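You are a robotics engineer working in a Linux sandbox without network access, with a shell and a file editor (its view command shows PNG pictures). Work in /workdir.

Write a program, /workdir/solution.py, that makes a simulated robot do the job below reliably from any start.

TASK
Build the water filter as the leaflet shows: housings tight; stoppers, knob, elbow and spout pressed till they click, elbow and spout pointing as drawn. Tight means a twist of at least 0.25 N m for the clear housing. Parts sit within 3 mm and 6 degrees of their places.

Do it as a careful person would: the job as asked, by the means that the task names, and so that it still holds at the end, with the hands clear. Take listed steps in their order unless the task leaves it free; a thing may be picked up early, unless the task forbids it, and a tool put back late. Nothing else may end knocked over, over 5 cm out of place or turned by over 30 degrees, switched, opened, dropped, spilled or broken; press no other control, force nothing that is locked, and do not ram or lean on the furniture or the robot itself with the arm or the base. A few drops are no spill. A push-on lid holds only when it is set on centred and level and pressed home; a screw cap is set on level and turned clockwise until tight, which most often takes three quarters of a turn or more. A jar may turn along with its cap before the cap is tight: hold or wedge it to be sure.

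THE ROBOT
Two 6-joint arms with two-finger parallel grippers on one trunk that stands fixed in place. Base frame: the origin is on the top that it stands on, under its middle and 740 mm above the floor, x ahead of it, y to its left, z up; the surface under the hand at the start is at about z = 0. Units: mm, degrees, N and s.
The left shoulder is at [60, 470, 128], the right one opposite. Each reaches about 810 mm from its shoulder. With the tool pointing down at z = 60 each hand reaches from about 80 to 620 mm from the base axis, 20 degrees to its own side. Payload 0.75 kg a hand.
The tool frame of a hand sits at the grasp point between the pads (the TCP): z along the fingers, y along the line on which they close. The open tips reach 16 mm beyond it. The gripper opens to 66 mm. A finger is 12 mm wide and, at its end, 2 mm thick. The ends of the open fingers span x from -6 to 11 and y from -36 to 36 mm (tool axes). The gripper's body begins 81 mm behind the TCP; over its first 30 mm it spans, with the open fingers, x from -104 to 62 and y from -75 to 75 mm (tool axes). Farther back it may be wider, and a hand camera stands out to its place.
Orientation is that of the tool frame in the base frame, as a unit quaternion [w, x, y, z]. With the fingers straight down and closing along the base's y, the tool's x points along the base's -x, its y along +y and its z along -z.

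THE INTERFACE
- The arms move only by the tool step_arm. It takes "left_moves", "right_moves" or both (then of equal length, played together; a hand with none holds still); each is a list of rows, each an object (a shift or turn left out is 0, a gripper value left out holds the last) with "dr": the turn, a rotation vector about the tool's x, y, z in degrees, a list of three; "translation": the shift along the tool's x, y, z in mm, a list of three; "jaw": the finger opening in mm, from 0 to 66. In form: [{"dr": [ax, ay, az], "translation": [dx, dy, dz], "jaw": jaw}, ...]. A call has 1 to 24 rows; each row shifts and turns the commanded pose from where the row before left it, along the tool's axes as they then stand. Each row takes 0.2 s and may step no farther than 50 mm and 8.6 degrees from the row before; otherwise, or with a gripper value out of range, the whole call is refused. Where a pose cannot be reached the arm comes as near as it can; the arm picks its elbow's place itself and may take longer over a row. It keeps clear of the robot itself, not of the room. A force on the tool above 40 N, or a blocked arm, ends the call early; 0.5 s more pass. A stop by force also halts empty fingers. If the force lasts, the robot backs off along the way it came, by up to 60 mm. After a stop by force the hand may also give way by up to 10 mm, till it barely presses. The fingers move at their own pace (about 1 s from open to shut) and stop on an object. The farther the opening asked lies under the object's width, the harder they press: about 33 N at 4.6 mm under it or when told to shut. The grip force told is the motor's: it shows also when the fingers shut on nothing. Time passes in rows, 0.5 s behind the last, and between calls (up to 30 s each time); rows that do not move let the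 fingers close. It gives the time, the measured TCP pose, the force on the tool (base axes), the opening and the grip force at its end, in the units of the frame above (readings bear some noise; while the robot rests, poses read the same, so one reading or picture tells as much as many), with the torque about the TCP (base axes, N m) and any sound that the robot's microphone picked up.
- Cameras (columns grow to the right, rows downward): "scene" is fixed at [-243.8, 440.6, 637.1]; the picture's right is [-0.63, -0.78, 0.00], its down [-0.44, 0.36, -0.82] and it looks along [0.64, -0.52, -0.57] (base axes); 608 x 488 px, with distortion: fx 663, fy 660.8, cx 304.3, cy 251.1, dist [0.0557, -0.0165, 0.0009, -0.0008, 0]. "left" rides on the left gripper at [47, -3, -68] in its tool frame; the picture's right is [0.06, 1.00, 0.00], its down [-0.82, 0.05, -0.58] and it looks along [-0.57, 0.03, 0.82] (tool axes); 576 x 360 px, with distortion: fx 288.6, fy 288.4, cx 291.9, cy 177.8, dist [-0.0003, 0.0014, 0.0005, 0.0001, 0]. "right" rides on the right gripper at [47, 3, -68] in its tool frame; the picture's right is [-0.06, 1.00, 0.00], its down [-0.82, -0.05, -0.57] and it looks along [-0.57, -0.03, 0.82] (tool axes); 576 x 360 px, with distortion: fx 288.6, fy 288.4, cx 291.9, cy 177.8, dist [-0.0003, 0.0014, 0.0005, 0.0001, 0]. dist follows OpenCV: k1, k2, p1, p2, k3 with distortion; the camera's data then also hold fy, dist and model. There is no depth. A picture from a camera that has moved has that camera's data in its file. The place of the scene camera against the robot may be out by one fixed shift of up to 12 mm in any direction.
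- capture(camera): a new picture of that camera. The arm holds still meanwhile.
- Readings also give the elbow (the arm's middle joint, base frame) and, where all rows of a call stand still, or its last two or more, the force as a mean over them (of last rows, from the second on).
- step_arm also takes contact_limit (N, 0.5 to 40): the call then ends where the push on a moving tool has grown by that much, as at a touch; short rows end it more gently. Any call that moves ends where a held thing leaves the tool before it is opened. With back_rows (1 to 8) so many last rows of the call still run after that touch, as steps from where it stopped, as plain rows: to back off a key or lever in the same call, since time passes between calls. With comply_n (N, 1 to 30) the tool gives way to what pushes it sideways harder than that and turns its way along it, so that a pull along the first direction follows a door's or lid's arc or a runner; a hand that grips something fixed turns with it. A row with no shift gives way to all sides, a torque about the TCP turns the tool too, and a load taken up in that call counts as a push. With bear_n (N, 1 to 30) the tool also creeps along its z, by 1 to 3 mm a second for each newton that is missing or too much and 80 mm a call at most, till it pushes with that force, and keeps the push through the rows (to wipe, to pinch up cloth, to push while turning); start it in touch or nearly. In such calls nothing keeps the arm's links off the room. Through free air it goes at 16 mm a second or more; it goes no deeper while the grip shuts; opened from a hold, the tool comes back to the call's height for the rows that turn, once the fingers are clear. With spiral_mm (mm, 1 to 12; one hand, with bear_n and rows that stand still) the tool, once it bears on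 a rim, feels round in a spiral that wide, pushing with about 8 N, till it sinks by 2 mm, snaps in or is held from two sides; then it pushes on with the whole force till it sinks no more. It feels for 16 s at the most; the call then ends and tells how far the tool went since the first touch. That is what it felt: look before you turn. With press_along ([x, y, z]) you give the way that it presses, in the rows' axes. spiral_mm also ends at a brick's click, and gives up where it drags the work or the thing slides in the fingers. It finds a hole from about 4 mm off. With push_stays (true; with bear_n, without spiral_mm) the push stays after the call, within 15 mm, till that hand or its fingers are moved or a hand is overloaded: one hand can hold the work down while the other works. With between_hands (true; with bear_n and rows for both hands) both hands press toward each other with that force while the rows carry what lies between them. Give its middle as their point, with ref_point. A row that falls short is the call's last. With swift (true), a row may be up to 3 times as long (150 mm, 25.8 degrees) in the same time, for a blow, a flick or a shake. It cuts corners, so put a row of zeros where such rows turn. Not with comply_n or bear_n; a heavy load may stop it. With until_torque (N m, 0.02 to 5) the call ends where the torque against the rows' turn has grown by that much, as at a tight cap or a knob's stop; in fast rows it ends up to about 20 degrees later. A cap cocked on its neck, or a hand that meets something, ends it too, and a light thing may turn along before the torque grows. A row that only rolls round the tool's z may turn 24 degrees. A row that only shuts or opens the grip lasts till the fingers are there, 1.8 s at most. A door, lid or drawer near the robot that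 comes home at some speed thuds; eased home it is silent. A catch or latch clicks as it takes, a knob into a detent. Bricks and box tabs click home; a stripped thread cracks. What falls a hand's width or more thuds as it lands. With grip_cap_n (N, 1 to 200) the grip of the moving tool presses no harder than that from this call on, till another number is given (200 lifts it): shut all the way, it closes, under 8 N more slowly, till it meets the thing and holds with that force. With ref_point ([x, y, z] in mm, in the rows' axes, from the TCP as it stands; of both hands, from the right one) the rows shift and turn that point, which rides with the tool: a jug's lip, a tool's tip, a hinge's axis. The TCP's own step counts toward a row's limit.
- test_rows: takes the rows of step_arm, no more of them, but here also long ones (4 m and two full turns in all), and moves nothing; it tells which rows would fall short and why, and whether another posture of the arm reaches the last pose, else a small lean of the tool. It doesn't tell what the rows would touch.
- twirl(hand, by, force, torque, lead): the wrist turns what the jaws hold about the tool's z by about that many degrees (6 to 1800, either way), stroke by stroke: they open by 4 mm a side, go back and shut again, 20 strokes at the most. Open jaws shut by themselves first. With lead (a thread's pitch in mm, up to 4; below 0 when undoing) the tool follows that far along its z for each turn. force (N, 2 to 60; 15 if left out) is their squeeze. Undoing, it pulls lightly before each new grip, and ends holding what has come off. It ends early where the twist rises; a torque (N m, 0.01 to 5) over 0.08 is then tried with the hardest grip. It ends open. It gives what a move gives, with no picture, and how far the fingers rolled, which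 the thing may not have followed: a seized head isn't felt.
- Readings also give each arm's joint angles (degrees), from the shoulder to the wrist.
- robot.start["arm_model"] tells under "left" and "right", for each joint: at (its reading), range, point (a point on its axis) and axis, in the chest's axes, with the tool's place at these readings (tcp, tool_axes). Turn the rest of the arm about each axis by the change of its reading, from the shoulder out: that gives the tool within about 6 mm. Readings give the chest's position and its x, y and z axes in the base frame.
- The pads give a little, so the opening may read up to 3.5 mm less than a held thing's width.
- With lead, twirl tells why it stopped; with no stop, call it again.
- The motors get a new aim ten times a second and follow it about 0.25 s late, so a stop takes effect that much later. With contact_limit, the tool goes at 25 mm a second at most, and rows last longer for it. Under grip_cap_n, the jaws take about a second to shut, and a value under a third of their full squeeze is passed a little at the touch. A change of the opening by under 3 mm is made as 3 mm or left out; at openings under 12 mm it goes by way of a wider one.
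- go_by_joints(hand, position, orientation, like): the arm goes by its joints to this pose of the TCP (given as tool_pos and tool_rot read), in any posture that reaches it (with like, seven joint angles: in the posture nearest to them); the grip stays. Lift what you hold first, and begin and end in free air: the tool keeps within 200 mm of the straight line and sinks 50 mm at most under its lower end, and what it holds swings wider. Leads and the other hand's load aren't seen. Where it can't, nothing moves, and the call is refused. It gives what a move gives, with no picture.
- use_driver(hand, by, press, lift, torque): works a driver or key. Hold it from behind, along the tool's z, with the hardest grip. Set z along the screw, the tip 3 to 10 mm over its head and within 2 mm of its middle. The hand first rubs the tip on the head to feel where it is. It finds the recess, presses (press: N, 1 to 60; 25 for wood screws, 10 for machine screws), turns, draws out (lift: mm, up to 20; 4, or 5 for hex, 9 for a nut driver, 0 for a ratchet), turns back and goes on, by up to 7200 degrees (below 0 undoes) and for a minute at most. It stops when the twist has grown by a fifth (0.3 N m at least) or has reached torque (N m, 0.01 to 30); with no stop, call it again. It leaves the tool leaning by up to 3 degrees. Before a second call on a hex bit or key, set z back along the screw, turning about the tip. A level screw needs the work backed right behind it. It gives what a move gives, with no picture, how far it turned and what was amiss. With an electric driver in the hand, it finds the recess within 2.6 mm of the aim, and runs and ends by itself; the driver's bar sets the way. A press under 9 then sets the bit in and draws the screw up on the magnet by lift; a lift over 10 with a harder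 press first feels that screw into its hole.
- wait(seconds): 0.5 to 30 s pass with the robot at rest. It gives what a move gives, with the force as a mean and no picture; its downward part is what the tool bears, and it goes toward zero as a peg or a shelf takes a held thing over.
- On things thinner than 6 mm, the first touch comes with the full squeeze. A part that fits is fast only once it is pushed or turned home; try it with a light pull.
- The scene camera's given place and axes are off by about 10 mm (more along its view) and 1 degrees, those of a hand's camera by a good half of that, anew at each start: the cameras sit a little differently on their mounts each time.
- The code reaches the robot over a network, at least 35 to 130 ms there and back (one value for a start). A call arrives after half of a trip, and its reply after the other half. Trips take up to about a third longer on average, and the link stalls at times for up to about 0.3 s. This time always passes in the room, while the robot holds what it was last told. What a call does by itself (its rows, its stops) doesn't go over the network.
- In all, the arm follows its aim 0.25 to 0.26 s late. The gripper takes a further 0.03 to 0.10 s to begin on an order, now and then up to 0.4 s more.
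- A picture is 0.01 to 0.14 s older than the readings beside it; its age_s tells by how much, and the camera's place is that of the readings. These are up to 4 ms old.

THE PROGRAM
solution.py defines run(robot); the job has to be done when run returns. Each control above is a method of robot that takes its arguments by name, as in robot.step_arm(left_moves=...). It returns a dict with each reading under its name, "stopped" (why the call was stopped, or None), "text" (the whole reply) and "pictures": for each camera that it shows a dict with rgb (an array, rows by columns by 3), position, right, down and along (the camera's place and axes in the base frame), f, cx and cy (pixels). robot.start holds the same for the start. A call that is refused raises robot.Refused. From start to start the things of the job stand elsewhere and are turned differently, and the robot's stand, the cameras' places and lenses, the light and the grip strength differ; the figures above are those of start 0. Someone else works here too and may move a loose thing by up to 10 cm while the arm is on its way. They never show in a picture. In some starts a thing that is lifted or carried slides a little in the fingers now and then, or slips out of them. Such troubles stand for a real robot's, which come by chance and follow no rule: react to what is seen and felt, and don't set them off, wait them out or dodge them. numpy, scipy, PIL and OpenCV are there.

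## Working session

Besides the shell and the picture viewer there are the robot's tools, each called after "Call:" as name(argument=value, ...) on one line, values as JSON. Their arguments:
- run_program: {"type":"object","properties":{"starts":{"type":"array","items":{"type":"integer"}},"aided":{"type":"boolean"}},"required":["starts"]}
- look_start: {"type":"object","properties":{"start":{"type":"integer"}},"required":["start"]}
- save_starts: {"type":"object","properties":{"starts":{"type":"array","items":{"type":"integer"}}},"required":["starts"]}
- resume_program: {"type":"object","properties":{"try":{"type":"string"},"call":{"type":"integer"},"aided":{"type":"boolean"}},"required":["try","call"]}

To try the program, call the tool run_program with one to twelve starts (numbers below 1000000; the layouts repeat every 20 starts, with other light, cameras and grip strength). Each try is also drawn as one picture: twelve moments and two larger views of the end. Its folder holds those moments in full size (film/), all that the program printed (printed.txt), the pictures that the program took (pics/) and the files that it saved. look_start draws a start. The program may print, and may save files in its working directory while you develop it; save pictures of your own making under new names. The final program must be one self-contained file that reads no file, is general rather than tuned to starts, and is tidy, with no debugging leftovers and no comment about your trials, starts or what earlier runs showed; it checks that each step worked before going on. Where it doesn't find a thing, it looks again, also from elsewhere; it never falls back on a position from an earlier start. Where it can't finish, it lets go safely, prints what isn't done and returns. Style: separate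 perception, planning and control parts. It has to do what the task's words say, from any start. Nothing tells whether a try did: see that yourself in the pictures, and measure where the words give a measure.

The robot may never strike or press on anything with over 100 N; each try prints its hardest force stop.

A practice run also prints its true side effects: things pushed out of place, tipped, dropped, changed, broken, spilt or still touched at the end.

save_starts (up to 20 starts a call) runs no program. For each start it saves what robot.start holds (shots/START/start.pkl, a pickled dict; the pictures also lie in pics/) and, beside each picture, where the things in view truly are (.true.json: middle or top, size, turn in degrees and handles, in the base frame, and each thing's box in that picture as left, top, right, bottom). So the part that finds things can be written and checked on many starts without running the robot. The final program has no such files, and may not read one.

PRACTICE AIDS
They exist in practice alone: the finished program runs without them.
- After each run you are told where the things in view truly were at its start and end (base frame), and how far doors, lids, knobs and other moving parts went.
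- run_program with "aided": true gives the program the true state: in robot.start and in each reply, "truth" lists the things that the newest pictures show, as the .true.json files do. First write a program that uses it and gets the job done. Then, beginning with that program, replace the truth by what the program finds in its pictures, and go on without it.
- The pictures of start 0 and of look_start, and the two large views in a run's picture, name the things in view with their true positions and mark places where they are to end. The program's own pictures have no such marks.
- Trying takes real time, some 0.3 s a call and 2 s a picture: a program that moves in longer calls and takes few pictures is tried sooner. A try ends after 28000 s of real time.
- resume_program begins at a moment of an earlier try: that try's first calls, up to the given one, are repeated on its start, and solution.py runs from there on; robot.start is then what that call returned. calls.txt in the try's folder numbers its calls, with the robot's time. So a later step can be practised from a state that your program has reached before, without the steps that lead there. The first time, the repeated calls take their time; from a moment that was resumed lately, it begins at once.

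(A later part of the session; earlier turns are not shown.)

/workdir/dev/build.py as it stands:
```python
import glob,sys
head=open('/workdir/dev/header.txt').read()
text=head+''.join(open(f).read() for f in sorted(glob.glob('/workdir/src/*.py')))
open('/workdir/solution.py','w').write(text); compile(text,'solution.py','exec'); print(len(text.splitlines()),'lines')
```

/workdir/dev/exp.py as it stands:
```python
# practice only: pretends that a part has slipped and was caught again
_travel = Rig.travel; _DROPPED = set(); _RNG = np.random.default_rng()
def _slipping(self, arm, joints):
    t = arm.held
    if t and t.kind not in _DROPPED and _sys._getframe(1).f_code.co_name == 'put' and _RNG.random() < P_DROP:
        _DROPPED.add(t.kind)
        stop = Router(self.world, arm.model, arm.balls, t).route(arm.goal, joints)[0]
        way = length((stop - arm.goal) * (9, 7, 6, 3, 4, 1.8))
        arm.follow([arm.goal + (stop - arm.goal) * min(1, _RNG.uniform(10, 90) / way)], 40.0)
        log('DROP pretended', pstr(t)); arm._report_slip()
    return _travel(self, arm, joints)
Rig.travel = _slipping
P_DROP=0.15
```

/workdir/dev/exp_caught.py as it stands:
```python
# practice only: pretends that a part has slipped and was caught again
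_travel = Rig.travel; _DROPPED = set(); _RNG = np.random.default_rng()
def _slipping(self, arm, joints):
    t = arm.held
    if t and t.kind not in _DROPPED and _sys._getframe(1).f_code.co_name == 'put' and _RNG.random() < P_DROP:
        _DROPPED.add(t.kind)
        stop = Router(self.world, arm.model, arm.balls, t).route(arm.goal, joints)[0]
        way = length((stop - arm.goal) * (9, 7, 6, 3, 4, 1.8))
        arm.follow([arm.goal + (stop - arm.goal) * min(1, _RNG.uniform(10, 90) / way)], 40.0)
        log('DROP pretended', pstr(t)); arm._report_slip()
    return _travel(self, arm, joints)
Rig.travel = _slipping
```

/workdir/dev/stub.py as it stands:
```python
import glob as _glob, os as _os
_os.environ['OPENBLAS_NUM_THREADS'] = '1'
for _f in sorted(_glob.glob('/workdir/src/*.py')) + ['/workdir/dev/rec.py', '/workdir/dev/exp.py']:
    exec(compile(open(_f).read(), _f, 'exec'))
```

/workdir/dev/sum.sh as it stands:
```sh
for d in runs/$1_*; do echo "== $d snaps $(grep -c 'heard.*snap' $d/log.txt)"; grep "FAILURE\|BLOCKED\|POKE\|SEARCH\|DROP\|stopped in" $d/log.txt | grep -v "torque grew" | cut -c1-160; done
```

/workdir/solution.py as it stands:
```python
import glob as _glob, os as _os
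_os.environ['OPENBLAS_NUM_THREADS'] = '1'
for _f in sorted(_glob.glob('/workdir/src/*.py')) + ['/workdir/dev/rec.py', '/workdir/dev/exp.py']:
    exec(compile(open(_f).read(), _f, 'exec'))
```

```bash
cd /workdir && awk -F'[][]' '$2>=964 && $2<=1110' runs/066_start359/log.txt | grep -v "base \|tray" | cut -c1-150; echo; awk -F'[][]' '$2>=866 && $2<=965' runs/066_start361/log.txt | grep -v "base \|tray" | cut -c1-150
```

```text
[964]   inhand v134 q1.33 n301 [-0.8 -1.2 -0.1] [-1.1  0.2 -0.2]
[964]   lower BLOCKED [ 1.8  2.7 20.3] f [ 8.6 -0.6 10. ]
[981]   find v140 r30 spout ['0.98  [ 401.3 -450.3   19.7] y-41 t101']
[981] EXAMINE True spout [ 401.3 -450.3   19.7] y-41 t101 
[987] MOVE spout [ 401.3 -450.3   19.7] y-41 t101 right w9 lean70 cost17.9 -> [ 363.6 -538.4    7. ] d0.0,16.0 1577s
[992]   track v144 q0.67 n315 [ 8.3 -0.6 -0.5] [0.1 0.4 3.9]
[992] FAILURE Failure('the spout has moved') ['_bring', 'take', '_grip']
[1008]   find v150 r30 spout ['0.93  [ 402.7 -447.7   13.2] y-41 t96']
[1008] EXAMINE True spout [ 402.7 -447.7   13.2] y-41 t96 
[1014] MOVE spout [ 402.7 -447.7   13.2] y-41 t96 right w9 lean70 cost17.6 -> [ 364.1 -538.3    7. ] d0.0,16.0 1654s
[1017]   track v154 q1.06 n286 [-3.   3.2 -5.4] [ 2.5  6.4 -3.5]
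[1017] FAILURE Failure('the spout has moved') ['_bring', 'take', '_grip']
[1033]   find v160 r30 spout ['0.94  [ 400.9 -449.9   13.7] y-41 t97']
[1033] EXAMINE True spout [ 400.9 -449.9   13.7] y-41 t97 
[1039] MOVE spout [ 400.9 -449.9   13.7] y-41 t97 right w9 lean70 cost18.9 -> [ 363.6 -538.3    7. ] d0.0,16.0 1722s
[1042]   track v164 q0.89 n261 [2.8 3.3 6.6] [-4.8  4.4 -0.9]
[1042] FAILURE Failure('the spout has moved') ['_bring', 'take', '_grip']
[1057]   find v170 r30 spout ['0.92  [ 400.9 -449.7   14.9] y-40 t97']
[1057] EXAMINE True spout [ 400.9 -449.7   14.9] y-40 t97 
[1063] MOVE spout [ 400.9 -449.7   14.9] y-40 t97 right w9 lean70 cost21.5 -> [ 363.6 -538.5    7. ] d0.0,16.0 1792s
[1066]   track v174 q1.12 n303 [-1.3  4.8 -9.3] [ 6.3  3.  -1.7]
[1066] FAILURE Failure('the spout has moved') ['_bring', 'take', '_grip']
[1081]   find v180 r30 spout ['0.96  [ 401.9 -446.5   10.4] y-42 t96']
[1081] EXAMINE True spout [ 401.9 -446.5   10.4] y-42 t96 
[1087] MOVE spout [ 401.9 -446.5   10.4] y-42 t96 right w20 lean-50 cost26.0 -> [ 362.9 -538.2    7. ] d4.0,16.0 1860s
[1090]   track v184 q1.15 n386 [-0.9  1.7 -0.8] [ 0.4 -4.2  1.1]
[1095]   grip jaw 18.6 33.2 off [ 0.1 -0.   0.1] 
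[1100]   inhand v185 q1.15 n230 [-0.1  0.1  0.5] [ 0.1  0.1 -0.3]
[1100]   socket 0.61 n184 [ 1.1 -1.  -0.4] [-0.1 -0.   0. ]
[1109]   inhand v186 q1.12 n231 [-0.1 -0.1  0.3] [-0.   0.2 -0.5]
[1109]   lower ok [-0.1 -0.4  0.7] f [ 2.4 -1.   3.6]

[872]   bear 7.0 [ 380.1 -507.3    6.1] f [ 1.8 -0.1 12.1]
[872]   lower ok [0.3 1.  1.8] f [ 1.8 -0.1 12.1]
[889]   find v111 r30 spout ['0.93  [ 416.8 -436.4   16.1] y-45 t97']
[889] EXAMINE True spout [ 416.8 -436.4   16.1] y-45 t97 
[895] MOVE spout [ 416.8 -436.4   16.1] y-45 t97 right w9 lean70 cost16.1 -> [187.6 -19.7  38. ] d0.0,16.0 1444s
[901]   track v115 q0.73 n337 [ 7.4  0.1 -0.4] [ 0.3 -0.4  3.9]
[901] FAILURE Failure('the spout has moved') ['_bring', 'take', '_grip']
[916]   find v121 r30 spout ['0.90  [ 416.7 -435.2   13.1] y-45 t97']
[916] EXAMINE True spout [ 416.7 -435.2   13.1] y-45 t97 
[922] MOVE spout [ 416.7 -435.2   13.1] y-45 t97 right w20 lean-50 cost29.2 -> [ 362.1 -535.4    7. ] d0.0,16.0 1528s
[926]   track v125 q1.08 n371 [-3.4  3.4 -5.1] [ 2.8 -3.2 -0.6]
[926] FAILURE Failure('the spout has moved') ['_bring', 'take', '_grip']
[940]   find v131 r30 spout ['0.99  [ 415.2 -431.8   12. ] y-45 t93']
[940] EXAMINE True spout [ 415.2 -431.8   12. ] y-45 t93 
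[946] MOVE spout [ 415.2 -431.8   12. ] y-45 t93 right w20 lean70 cost27.9 -> [ 361.7 -535.6    7. ] d0.0,16.0 1606s
[949]   track v135 q1.06 n365 [ 0.2  0.2 -0.2] [ 0.3  0.1 -0. ]
[956]   grip jaw 18.8 33.2 off [ 0.1  0.  -0.9] 
[961]   inhand v136 q1.03 n305 [0.  1.  0.7] [ 0.6  0.2 -0. ]
[961]   socket 0.65 n159 [0.4 0.1 0.1] [ 0.  -0.  -0.1]
```

```bash
cd /workdir && : > dev/exp.py && python3 dev/build.py && cp solution.py dev/fallback066.py && awk 'length>120' solution.py; cp dev/stub.py solution.py
```

```text
2705 lines
```

Call:
run_program(starts=[384,385,386,387,388,389,390,391], aided=true)

```text
start 384: the program ran to its end; ended at 1369 s after 793 calls; force stops 0; side effects: none; picture: runs/067_start384/film.png
truly, at the start (base frame, mm): filter base middle [279.0, -127.0, 33.0], turned -116.0 degrees; seal ring middle [266.0, 274.0, 14.0], turned -90.0 degrees; sediment cartridge middle [443.0, 106.0, 49.0], turned -90.0 degrees; seal ring middle [266.0, 190.0, 14.0], turned -90.0 degrees; carbon cartridge middle [443.0, 274.0, 49.0], turned -90.0 degrees; seal ring middle [266.0, 106.0, 14.0], turned -90.0 degrees; ceramic cartridge middle [443.0, 190.0, 49.0], turned -90.0 degrees; drip catcher middle [287.0, -487.0, 14.0], turned -26.0 degrees; green stopper middle [363.0, 274.0, 13.0], turned -90.0 degrees; clear housing middle [446.0, -366.0, 72.0], turned -90.0 degrees; green stopper middle [322.0, 82.0, 13.0], turned 47.0 degrees; clear housing middle [446.0, -450.0, 72.0], turned -90.0 degrees; green stopper middle [387.0, 205.0, 13.0], turned 63.0 degrees; clear housing middle [446.0, -534.0, 72.0], turned -90.0 degrees; inlet elbow middle [369.0, -401.0, 12.0], turned -49.0 degrees; valve knob middle [294.0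, -397.0, 13.0], turned 153.0 degrees
truly, at the end (base frame, mm): filter base middle [280.0, -127.0, 33.0], turned -116.0 degrees; seal ring middle [268.0, -228.0, 35.0], turned -30.0 degrees; sediment cartridge middle [351.0, -56.0, 94.0], turned -147.0 degrees; seal ring middle [352.0, -57.0, 35.0], turned 63.0 degrees; carbon cartridge middle [310.0, -142.0, 94.0], turned -136.0 degrees; seal ring middle [311.0, -142.0, 35.0], turned 104.0 degrees; ceramic cartridge middle [268.0, -227.0, 94.0], turned 153.0 degrees; drip catcher middle [227.0, -135.0, 42.0], turned 63.0 degrees; clear housing middle [310.0, -142.0, 105.0], turned 121.0 degrees; clear housing middle [268.0, -227.0, 105.0], turned 180.0 degrees; clear housing middle [352.0, -57.0, 105.0], turned -137.0 degrees; inlet elbow middle [296.0, 6.0, 52.0], turned -116.0 degrees; valve knob middle [263.0, -61.0, 46.0], turned -159.0 degrees; spout middle [206.0, -176.0, 110.0], turned -116.0 degrees; parts tray middle [346.0, -450.0, 12.0], turned -90.0 degrees; red towel middle [449.0, 540.0, 23.0], its own corners [[488.0, 570.0, 6.0], [494.0, 657.0, 15.0], [461.0, 527.0, 56.0], [371.0, 423.0, 1.0]], 20% lying open

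start 385: the program ran to its end; ended at 1254 s after 770 calls; force stops 0; side effects: none; picture: runs/067_start385/film.png
truly, at the start (base frame, mm): filter base middle [309.0, -67.0, 33.0], turned 5.0 degrees; seal ring middle [316.0, 324.0, 14.0], turned -90.0 degrees; sediment cartridge middle [493.0, 156.0, 49.0], turned -90.0 degrees; seal ring middle [316.0, 240.0, 14.0], turned -90.0 degrees; carbon cartridge middle [493.0, 324.0, 49.0], turned -90.0 degrees; seal ring middle [316.0, 156.0, 14.0], turned -90.0 degrees; ceramic cartridge middle [493.0, 240.0, 49.0], turned -90.0 degrees; drip catcher middle [313.0, -455.0, 14.0], turned 139.0 degrees; green stopper middle [413.0, 324.0, 13.0], turned -90.0 degrees; clear housing middle [496.0, -316.0, 72.0], turned -90.0 degrees; green stopper middle [393.0, 91.0, 12.0], turned 176.0 degrees; clear housing middle [496.0, -400.0, 72.0], turned -90.0 degrees; green stopper middle [390.0, 198.0, 13.0], turned 164.0 degrees; clear housing middle [496.0, -484.0, 72.0], turned -90.0 degrees; inlet elbow middle [393.0, -322.0, 24.0], turned -90.0 degrees; valve knob middle [347.0, -333.0, 13.0], turned 7.0 degrees
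truly, at the end (base frame, mm): filter base middle [306.0, -69.0, 33.0], turned 4.0 degrees; seal ring middle [304.0, -35.0, 35.0], turned 80.0 degrees; sediment cartridge middle [209.0, -42.0, 94.0], turned -101.0 degrees; seal ring middle [208.0, -42.0, 35.0], turned 50.0 degrees; carbon cartridge middle [304.0, -35.0, 94.0], turned -115.0 degrees; seal ring middle [399.0, -27.0, 34.0], turned -85.0 degrees; ceramic cartridge middle [398.0, -27.0, 94.0], turned -130.0 degrees; drip catcher middle [338.0, -111.0, 42.0], turned 4.0 degrees; green stopper middle [304.0, -35.0, 140.0], turned 140.0 degrees; clear housing middle [304.0, -35.0, 105.0], turned -90.0 degrees; green stopper middle [398.0, -27.0, 140.0], turned 53.0 degrees; clear housing middle [398.0, -28.0, 105.0], turned -153.0 degrees; green stopper middle [209.0, -42.0, 140.0], turned 79.0 degrees; clear housing middle [209.0, -42.0, 105.0], turned 179.0 degrees; inlet elbow middle [183.0, -122.0, 52.0], turned 5.0 degrees; valve knob middle [257.0, -116.0, 46.0], turned 102.0 degrees

start 386: the program ran to its end; ended at 1380 s after 840 calls; force stops 0; side effects: none; picture: runs/067_start386/film.png
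truly, at the start (base frame, mm): filter base middle [282.0, -28.0, 33.0], turned 7.0 degrees; seal ring middle [266.0, 374.0, 14.0], turned -90.0 degrees; sediment cartridge middle [443.0, 206.0, 49.0], turned -90.0 degrees; seal ring middle [266.0, 290.0, 14.0], turned -90.0 degrees; carbon cartridge middle [443.0, 374.0, 49.0], turned -90.0 degrees; seal ring middle [266.0, 206.0, 14.0], turned -90.0 degrees; ceramic cartridge middle [443.0, 290.0, 49.0], turned -90.0 degrees; drip catcher middle [285.0, -413.0, 14.0], turned 144.0 degrees; green stopper middle [363.0, 374.0, 13.0], turned -90.0 degrees; clear housing middle [446.0, -266.0, 72.0], turned -90.0 degrees; green stopper middle [363.0, 290.0, 13.0], turned -90.0 degrees; clear housing middle [446.0, -350.0, 72.0], turned -90.0 degrees; green stopper middle [384.0, 225.0, 13.0], turned -143.0 degrees; clear housing middle [446.0, -434.0, 72.0], turned -90.0 degrees; inlet elbow middle [327.0, -292.0, 12.0], turned -114.0 degrees; valve knob middle [298.0, -249.0, 13.0], turned -155.0 degrees
truly, at the end (base frame, mm): filter base middle [280.0, -28.0, 33.0], turned 5.0 degrees; seal ring middle [371.0, 16.0, 35.0], turned 96.0 degrees; carbon cartridge middle [276.0, 6.0, 94.0], turned 50.0 degrees; seal ring middle [276.0, 6.0, 35.0], turned -84.0 degrees; ceramic cartridge middle [371.0, 15.0, 94.0], turned -114.0 degrees; drip catcher middle [313.0, -70.0, 42.0], turned 5.0 degrees; clear housing middle [371.0, 15.0, 105.0], turned -61.0 degrees; clear housing middle [277.0, 6.0, 105.0], turned -164.0 degrees; clear housing middle [182.0, -3.0, 105.0], turned -138.0 degrees; inlet elbow middle [158.0, -84.0, 52.0], turned 5.0 degrees; valve knob middle [232.0, -77.0, 46.0], turned 31.0 degrees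; spout middle [360.0, -64.0, 110.0], turned 5.0 degrees; parts tray middle [346.0, -349.0, 12.0], turned -91.0 degrees; parts tray middle [348.0, 290.0, 6.0], turned -90.0 degrees; red towel middle [449.0, 640.0, 23.0], its own corners [[488.0, 670.0, 6.0], [494.0, 757.0, 15.0], [461.0, 627.0, 56.0], [371.0, 523.0, 1.0]], 20% lying open

start 387: the program ran to its end; ended at 1358 s after 821 calls; force stops 0; side effects: none; picture: runs/067_start387/film.png
truly, at the start (base frame, mm): filter base middle [285.0, -87.0, 33.0], turned -147.0 degrees; seal ring middle [263.0, 328.0, 14.0], turned -91.0 degrees; sediment cartridge middle [436.0, 156.0, 49.0], turned -91.0 degrees; seal ring middle [261.0, 244.0, 14.0], turned -91.0 degrees; carbon cartridge middle [440.0, 324.0, 49.0], turned -91.0 degrees; seal ring middle [259.0, 160.0, 14.0], turned -91.0 degrees; ceramic cartridge middle [438.0, 240.0, 49.0], turned -91.0 degrees; drip catcher middle [273.0, -395.0, 14.0], turned 72.0 degrees; green stopper middle [360.0, 326.0, 13.0], turned -91.0 degrees; clear housing middle [446.0, -316.0, 72.0], turned -90.0 degrees; green stopper middle [341.0, 259.0, 13.0], turned 47.0 degrees; clear housing middle [446.0, -400.0, 72.0], turned -90.0 degrees; green stopper middle [327.0, 122.0, 13.0], turned 83.0 degrees; clear housing middle [446.0, -484.0, 72.0], turned -90.0 degrees; inlet elbow middle [350.0, -310.0, 12.0], turned 99.0 degrees; valve knob middle [263.0, -325.0, 13.0], turned -90.0 degrees
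truly, at the end (base frame, mm): filter base middle [285.0, -88.0, 33.0], turned -148.0 degrees; seal ring middle [224.0, -167.0, 35.0], turned 0.0 degrees; sediment cartridge middle [384.0, -66.0, 94.0], turned -148.0 degrees; seal ring middle [385.0, -66.0, 35.0], turned 61.0 degrees; carbon cartridge middle [303.0, -116.0, 94.0], turned 17.0 degrees; seal ring middle [302.0, -116.0, 35.0], turned 31.0 degrees; ceramic cartridge middle [223.0, -167.0, 94.0], turned -134.0 degrees; drip catcher middle [235.0, -66.0, 42.0], turned 32.0 degrees; green stopper middle [223.0, -167.0, 140.0], turned 32.0 degrees; clear housing middle [303.0, -116.0, 105.0], turned -32.0 degrees; clear housing middle [223.0, -167.0, 105.0], turned -180.0 degrees; clear housing middle [384.0, -66.0, 105.0], turned -166.0 degrees; inlet elbow middle [369.0, 17.0, 52.0], turned -149.0 degrees; valve knob middle [306.0, -23.0, 46.0], turned 74.0 degrees; spout middle [198.0, -91.0, 110.0], turned -148.0 degrees; parts tray middle [346.0, -396.0, 12.0], turned -90.0 degrees

start 388: the program ran to its end; ended at 1340 s after 843 calls; force stops 0; side effects: none; picture: runs/067_start388/film.png
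truly, at the start (base frame, mm): filter base middle [320.0, -92.0, 33.0], turned 96.0 degrees; seal ring middle [316.0, 324.0, 14.0], turned -90.0 degrees; sediment cartridge middle [493.0, 156.0, 49.0], turned -90.0 degrees; seal ring middle [316.0, 240.0, 14.0], turned -90.0 degrees; carbon cartridge middle [493.0, 324.0, 49.0], turned -90.0 degrees; seal ring middle [316.0, 156.0, 14.0], turned -90.0 degrees; ceramic cartridge middle [493.0, 240.0, 49.0], turned -90.0 degrees; drip catcher middle [321.0, -421.0, 14.0], turned 69.0 degrees; green stopper middle [413.0, 324.0, 13.0], turned -90.0 degrees; clear housing middle [496.0, -316.0, 72.0], turned -90.0 degrees; clear housing middle [496.0, -400.0, 72.0], turned -90.0 degrees; green stopper middle [414.0, 119.0, 13.0], turned 113.0 degrees; clear housing middle [496.0, -484.0, 72.0], turned -90.0 degrees; inlet elbow middle [419.0, -305.0, 12.0], turned 77.0 degrees; valve knob middle [374.0, -305.0, 13.0], turned 161.0 degrees; spout middle [410.0, -444.0, 80.0], turned -90.0 degrees
truly, at the end (base frame, mm): filter base middle [320.0, -91.0, 33.0], turned 95.0 degrees; seal ring middle [277.0, -1.0, 35.0], turned 29.0 degrees; sediment cartridge middle [294.0, -189.0, 94.0], turned 156.0 degrees; seal ring middle [285.0, -94.0, 35.0], turned 19.0 degrees; carbon cartridge middle [285.0, -94.0, 94.0], turned -130.0 degrees; seal ring middle [294.0, -189.0, 35.0], turned 110.0 degrees; ceramic cartridge middle [277.0, 1.0, 94.0], turned -115.0 degrees; drip catcher middle [361.0, -57.0, 42.0], turned -85.0 degrees; clear housing middle [277.0, 0.0, 105.0], turned -44.0 degrees; green stopper middle [285.0, -94.0, 140.0], turned -21.0 degrees; clear housing middle [286.0, -94.0, 105.0], turned 122.0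 degrees; green stopper middle [294.0, -189.0, 140.0], turned 103.0 degrees; clear housing middle [295.0, -189.0, 105.0], turned 46.0 degrees; inlet elbow middle [375.0, -213.0, 52.0], turned 96.0 degrees; valve knob middle [368.0, -139.0, 46.0], turned -134.0 degrees; spout middle [357.0, -11.0, 110.0], turned 96.0 degrees

start 389: the program ran to its end; ended at 1404 s after 860 calls; force stops 0; side effects: none; picture: runs/067_start389/film.png
truly, at the start (base frame, mm): filter base middle [326.0, -167.0, 33.0], turned -157.0 degrees; seal ring middle [316.0, 274.0, 14.0], turned -90.0 degrees; sediment cartridge middle [493.0, 106.0, 49.0], turned -90.0 degrees; seal ring middle [316.0, 190.0, 14.0], turned -90.0 degrees; carbon cartridge middle [493.0, 274.0, 49.0], turned -90.0 degrees; seal ring middle [316.0, 106.0, 14.0], turned -90.0 degrees; ceramic cartridge middle [493.0, 190.0, 49.0], turned -90.0 degrees; drip catcher middle [306.0, -509.0, 14.0], turned -130.0 degrees; green stopper middle [413.0, 274.0, 13.0], turned -90.0 degrees; clear housing middle [483.0, -360.0, 72.0], turned -88.0 degrees; green stopper middle [388.0, 72.0, 13.0], turned 80.0 degrees; clear housing middle [485.0, -444.0, 72.0], turned -88.0 degrees; green stopper middle [353.0, 42.0, 9.0], turned -103.0 degrees; clear housing middle [488.0, -528.0, 72.0], turned -88.0 degrees; inlet elbow middle [317.0, -423.0, 12.0], turned 150.0 degrees; valve knob middle [412.0, -365.0, 13.0], turned -83.0 degrees
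truly, at the end (base frame, mm): filter base middle [326.0, -167.0, 33.0], turned -157.0 degrees; seal ring middle [251.0, -236.0, 35.0], turned -22.0 degrees; sediment cartridge middle [427.0, -161.0, 94.0], turned -81.0 degrees; seal ring middle [339.0, -198.0, 35.0], turned 9.0 degrees; carbon cartridge middle [340.0, -198.0, 94.0], turned -36.0 degrees; seal ring middle [427.0, -161.0, 34.0], turned -52.0 degrees; ceramic cartridge middle [252.0, -236.0, 94.0], turned 142.0 degrees; drip catcher middle [280.0, -138.0, 42.0], turned -157.0 degrees; green stopper middle [252.0, -236.0, 140.0], turned -8.0 degrees; clear housing middle [340.0, -198.0, 105.0], turned -40.0 degrees; clear housing middle [252.0, -236.0, 105.0], turned 37.0 degrees; green stopper middle [427.0, -161.0, 140.0], turned -6.0 degrees; clear housing middle [427.0, -161.0, 105.0], turned -160.0 degrees; inlet elbow middle [425.0, -77.0, 52.0], turned -159.0 degrees; valve knob middle [357.0, -106.0, 46.0], turned -30.0 degrees; spout middle [239.0, -157.0, 110.0], turned -157.0 degrees

start 390: the program ran to its end; ended at 2017 s after 1176 calls; force stops 0; side effects: none; picture: runs/067_start390/film.png
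truly, at the start (base frame, mm): filter base middle [345.0, -45.0, 33.0], turned 150.0 degrees; seal ring middle [301.0, 395.0, 14.0], turned -88.0 degrees; sediment cartridge middle [484.0, 233.0, 49.0], turned -88.0 degrees; seal ring middle [304.0, 311.0, 14.0], turned -88.0 degrees; carbon cartridge middle [478.0, 401.0, 49.0], turned -88.0 degrees; seal ring middle [307.0, 227.0, 14.0], turned -88.0 degrees; ceramic cartridge middle [481.0, 317.0, 49.0], turned -88.0 degrees; drip catcher middle [329.0, -247.0, 14.0], turned -2.0 degrees; green stopper middle [398.0, 398.0, 13.0], turned -88.0 degrees; clear housing middle [496.0, -266.0, 72.0], turned -90.0 degrees; green stopper middle [374.0, 269.0, 13.0], turned 8.0 degrees; clear housing middle [496.0, -350.0, 72.0], turned -90.0 degrees; green stopper middle [416.0, 266.0, 13.0], turned -22.0 degrees; clear housing middle [496.0, -434.0, 72.0], turned -90.0 degrees; inlet elbow middle [434.0, -281.0, 12.0], turned 6.0 degrees; valve knob middle [368.0, -386.0, 13.0], turned 167.0 degrees
truly, at the end (base frame, mm): filter base middle [346.0, -48.0, 33.0], turned 153.0 degrees; seal ring middle [247.0, -35.0, 35.0], turned 22.0 degrees; sediment cartridge middle [415.0, -121.0, 94.0], turned 139.0 degrees; seal ring middle [331.0, -78.0, 35.0], turned 65.0 degrees; carbon cartridge middle [330.0, -78.0, 94.0], turned -130.0 degrees; seal ring middle [416.0, -120.0, 34.0], turned 80.0 degrees; ceramic cartridge middle [246.0, -35.0, 94.0], turned -130.0 degrees; drip catcher middle [339.0, 4.0, 42.0], turned -27.0 degrees; clear housing middle [331.0, -78.0, 105.0], turned -120.0 degrees; clear housing middle [246.0, -35.0, 105.0], turned 1.0 degrees; clear housing middle [416.0, -121.0, 105.0], turned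 -166.0 degrees; inlet elbow middle [479.0, -65.0, 52.0], turned 154.0 degrees; valve knob middle [412.0, -32.0, 46.0], turned 6.0 degrees; spout middle [298.0, 26.0, 110.0], turned 153.0 degrees; parts tray middle [398.0, -348.0, 12.0], turned -90.0 degrees; parts tray middle [386.0, 314.0, 6.0], turned -88.0 degrees

start 391: the program ran to its end; ended at 1389 s after 846 calls; force stops 0; side effects: none; picture: runs/067_start391/film.png
truly, at the start (base frame, mm): filter base middle [293.0, 7.0, 33.0], turned 26.0 degrees; seal ring middle [266.0, 374.0, 14.0], turned -90.0 degrees; sediment cartridge middle [443.0, 206.0, 49.0], turned -90.0 degrees; seal ring middle [266.0, 290.0, 14.0], turned -90.0 degrees; carbon cartridge middle [443.0, 374.0, 49.0], turned -90.0 degrees; seal ring middle [266.0, 206.0, 14.0], turned -90.0 degrees; ceramic cartridge middle [443.0, 290.0, 49.0], turned -90.0 degrees; drip catcher middle [263.0, -390.0, 14.0], turned -90.0 degrees; green stopper middle [363.0, 374.0, 13.0], turned -90.0 degrees; clear housing middle [446.0, -266.0, 72.0], turned -90.0 degrees; green stopper middle [334.0, 327.0, 13.0], turned 64.0 degrees; clear housing middle [446.0, -350.0, 72.0], turned -90.0 degrees; green stopper middle [331.0, 231.0, 13.0], turned -13.0 degrees; clear housing middle [446.0, -434.0, 72.0], turned -90.0 degrees; inlet elbow middle [353.0, -245.0, 12.0], turned 6.0 degrees; valve knob middle [298.0, -312.0, 13.0], turned 121.0 degrees
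truly, at the end (base frame, mm): filter base middle [291.0, 6.0, 33.0], turned 25.0 degrees; seal ring middle [363.0, 78.0, 34.0], turned 27.0 degrees; sediment cartridge middle [191.0, -3.0, 94.0], turned -124.0 degrees; seal ring middle [192.0, -4.0, 35.0], turned -19.0 degrees; carbon cartridge middle [276.0, 37.0, 94.0], turned 131.0 degrees; seal ring middle [277.0, 37.0, 35.0], turned -35.0 degrees; ceramic cartridge middle [362.0, 78.0, 94.0], turned 116.0 degrees; drip catcher middle [337.0, -22.0, 42.0], turned -155.0 degrees; clear housing middle [276.0, 37.0, 105.0], turned -37.0 degrees; clear housing middle [191.0, -4.0, 105.0], turned 51.0 degrees; clear housing middle [362.0, 78.0, 105.0], turned 51.0 degrees; inlet elbow middle [195.0, -88.0, 52.0], turned 25.0 degrees; valve knob middle [263.0, -56.0, 46.0], turned -63.0 degrees; spout middle [378.0, -1.0, 110.0], turned 25.0 degrees; parts tray middle [346.0, -351.0, 12.0], turned -90.0 degrees; parts tray middle [348.0, 290.0, 6.0], turned -90.0 degrees
```

```bash
cd /workdir; sh dev/sum.sh 067
```

```text
== runs/067_start384 snaps 6
== runs/067_start385 snaps 6
== runs/067_start386 snaps 6
[314] << stopped in row 4 (right hand): the held thing left the tool; the commanded pose is now the measured one
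[315] FAILURE Lost('the housing is not where it was') ['_bring', 'put', 'travel', 'follow', 'drive', 'send', '_report_slip']
[315] SEARCH housing [ 442.5 -435.3   68.4] y-60 t1 TRUE [ 455. -431.   72.] y-90.0 t0
== runs/067_start387 snaps 6
[113]   lower BLOCKED [ 1.7 -0.8 19.2] f [ 1.5 -2.2  4.9]
== runs/067_start388 snaps 6
[165]   lower BLOCKED [-0.3  3.  14.1] f [ 2.  -7.1  6.9]
== runs/067_start389 snaps 6
[306] POKE True
[362] POKE True
== runs/067_start390 snaps 6
[852] POKE True
[884] << stopped in row 1 (right hand): the held thing left the tool; the commanded pose is now the measured one
[885] FAILURE Lost('the spout is not where it was') ['_bring', 'put', 'travel', 'follow', 'drive', 'send', '_report_slip']
[885] SEARCH spout [ 407.8 -392.4   71.1] y-90 t4 
[938]   lower BLOCKED [-0.7 -1.4 18.1] f [ 2.1  1.5 14.1]
[948]   lower BLOCKED [ 0.  -1.  18.1] f [ 2.9  2.4 14.3]
[988] FAILURE NoWay('the right arm cannot reach the pose') ['_bring', 'put', '_aim', 'joints_for']
[1048]   lower BLOCKED [-2.9  0.6 19.7] f [-1.2 -8.9  7.2]
[1164] << stopped in row 5 (left hand): the held thing left the tool; the commanded pose is now the measured one
[1167] POKE True
== runs/067_start391 snaps 6
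[653] FAILURE Lost('the elbow is not where it was') ['_bring', 'take', '_grip']
[653] SEARCH elbow [ 350.9 -248.7   13. ] y5 t90 TRUE [ 419. -281.   12.] y8.0 t90
```

```bash
cd /workdir && cat dev/exp.py | wc -c && python3 dev/build.py && wc -l solution.py && diff -q solution.py dev/fallback066.py; python3 -m py_compile solution.py && echo ok; grep -n "open(\|truth\|pickle" solution.py | head
```

```text
0
2705 lines
2705 solution.py
ok
```

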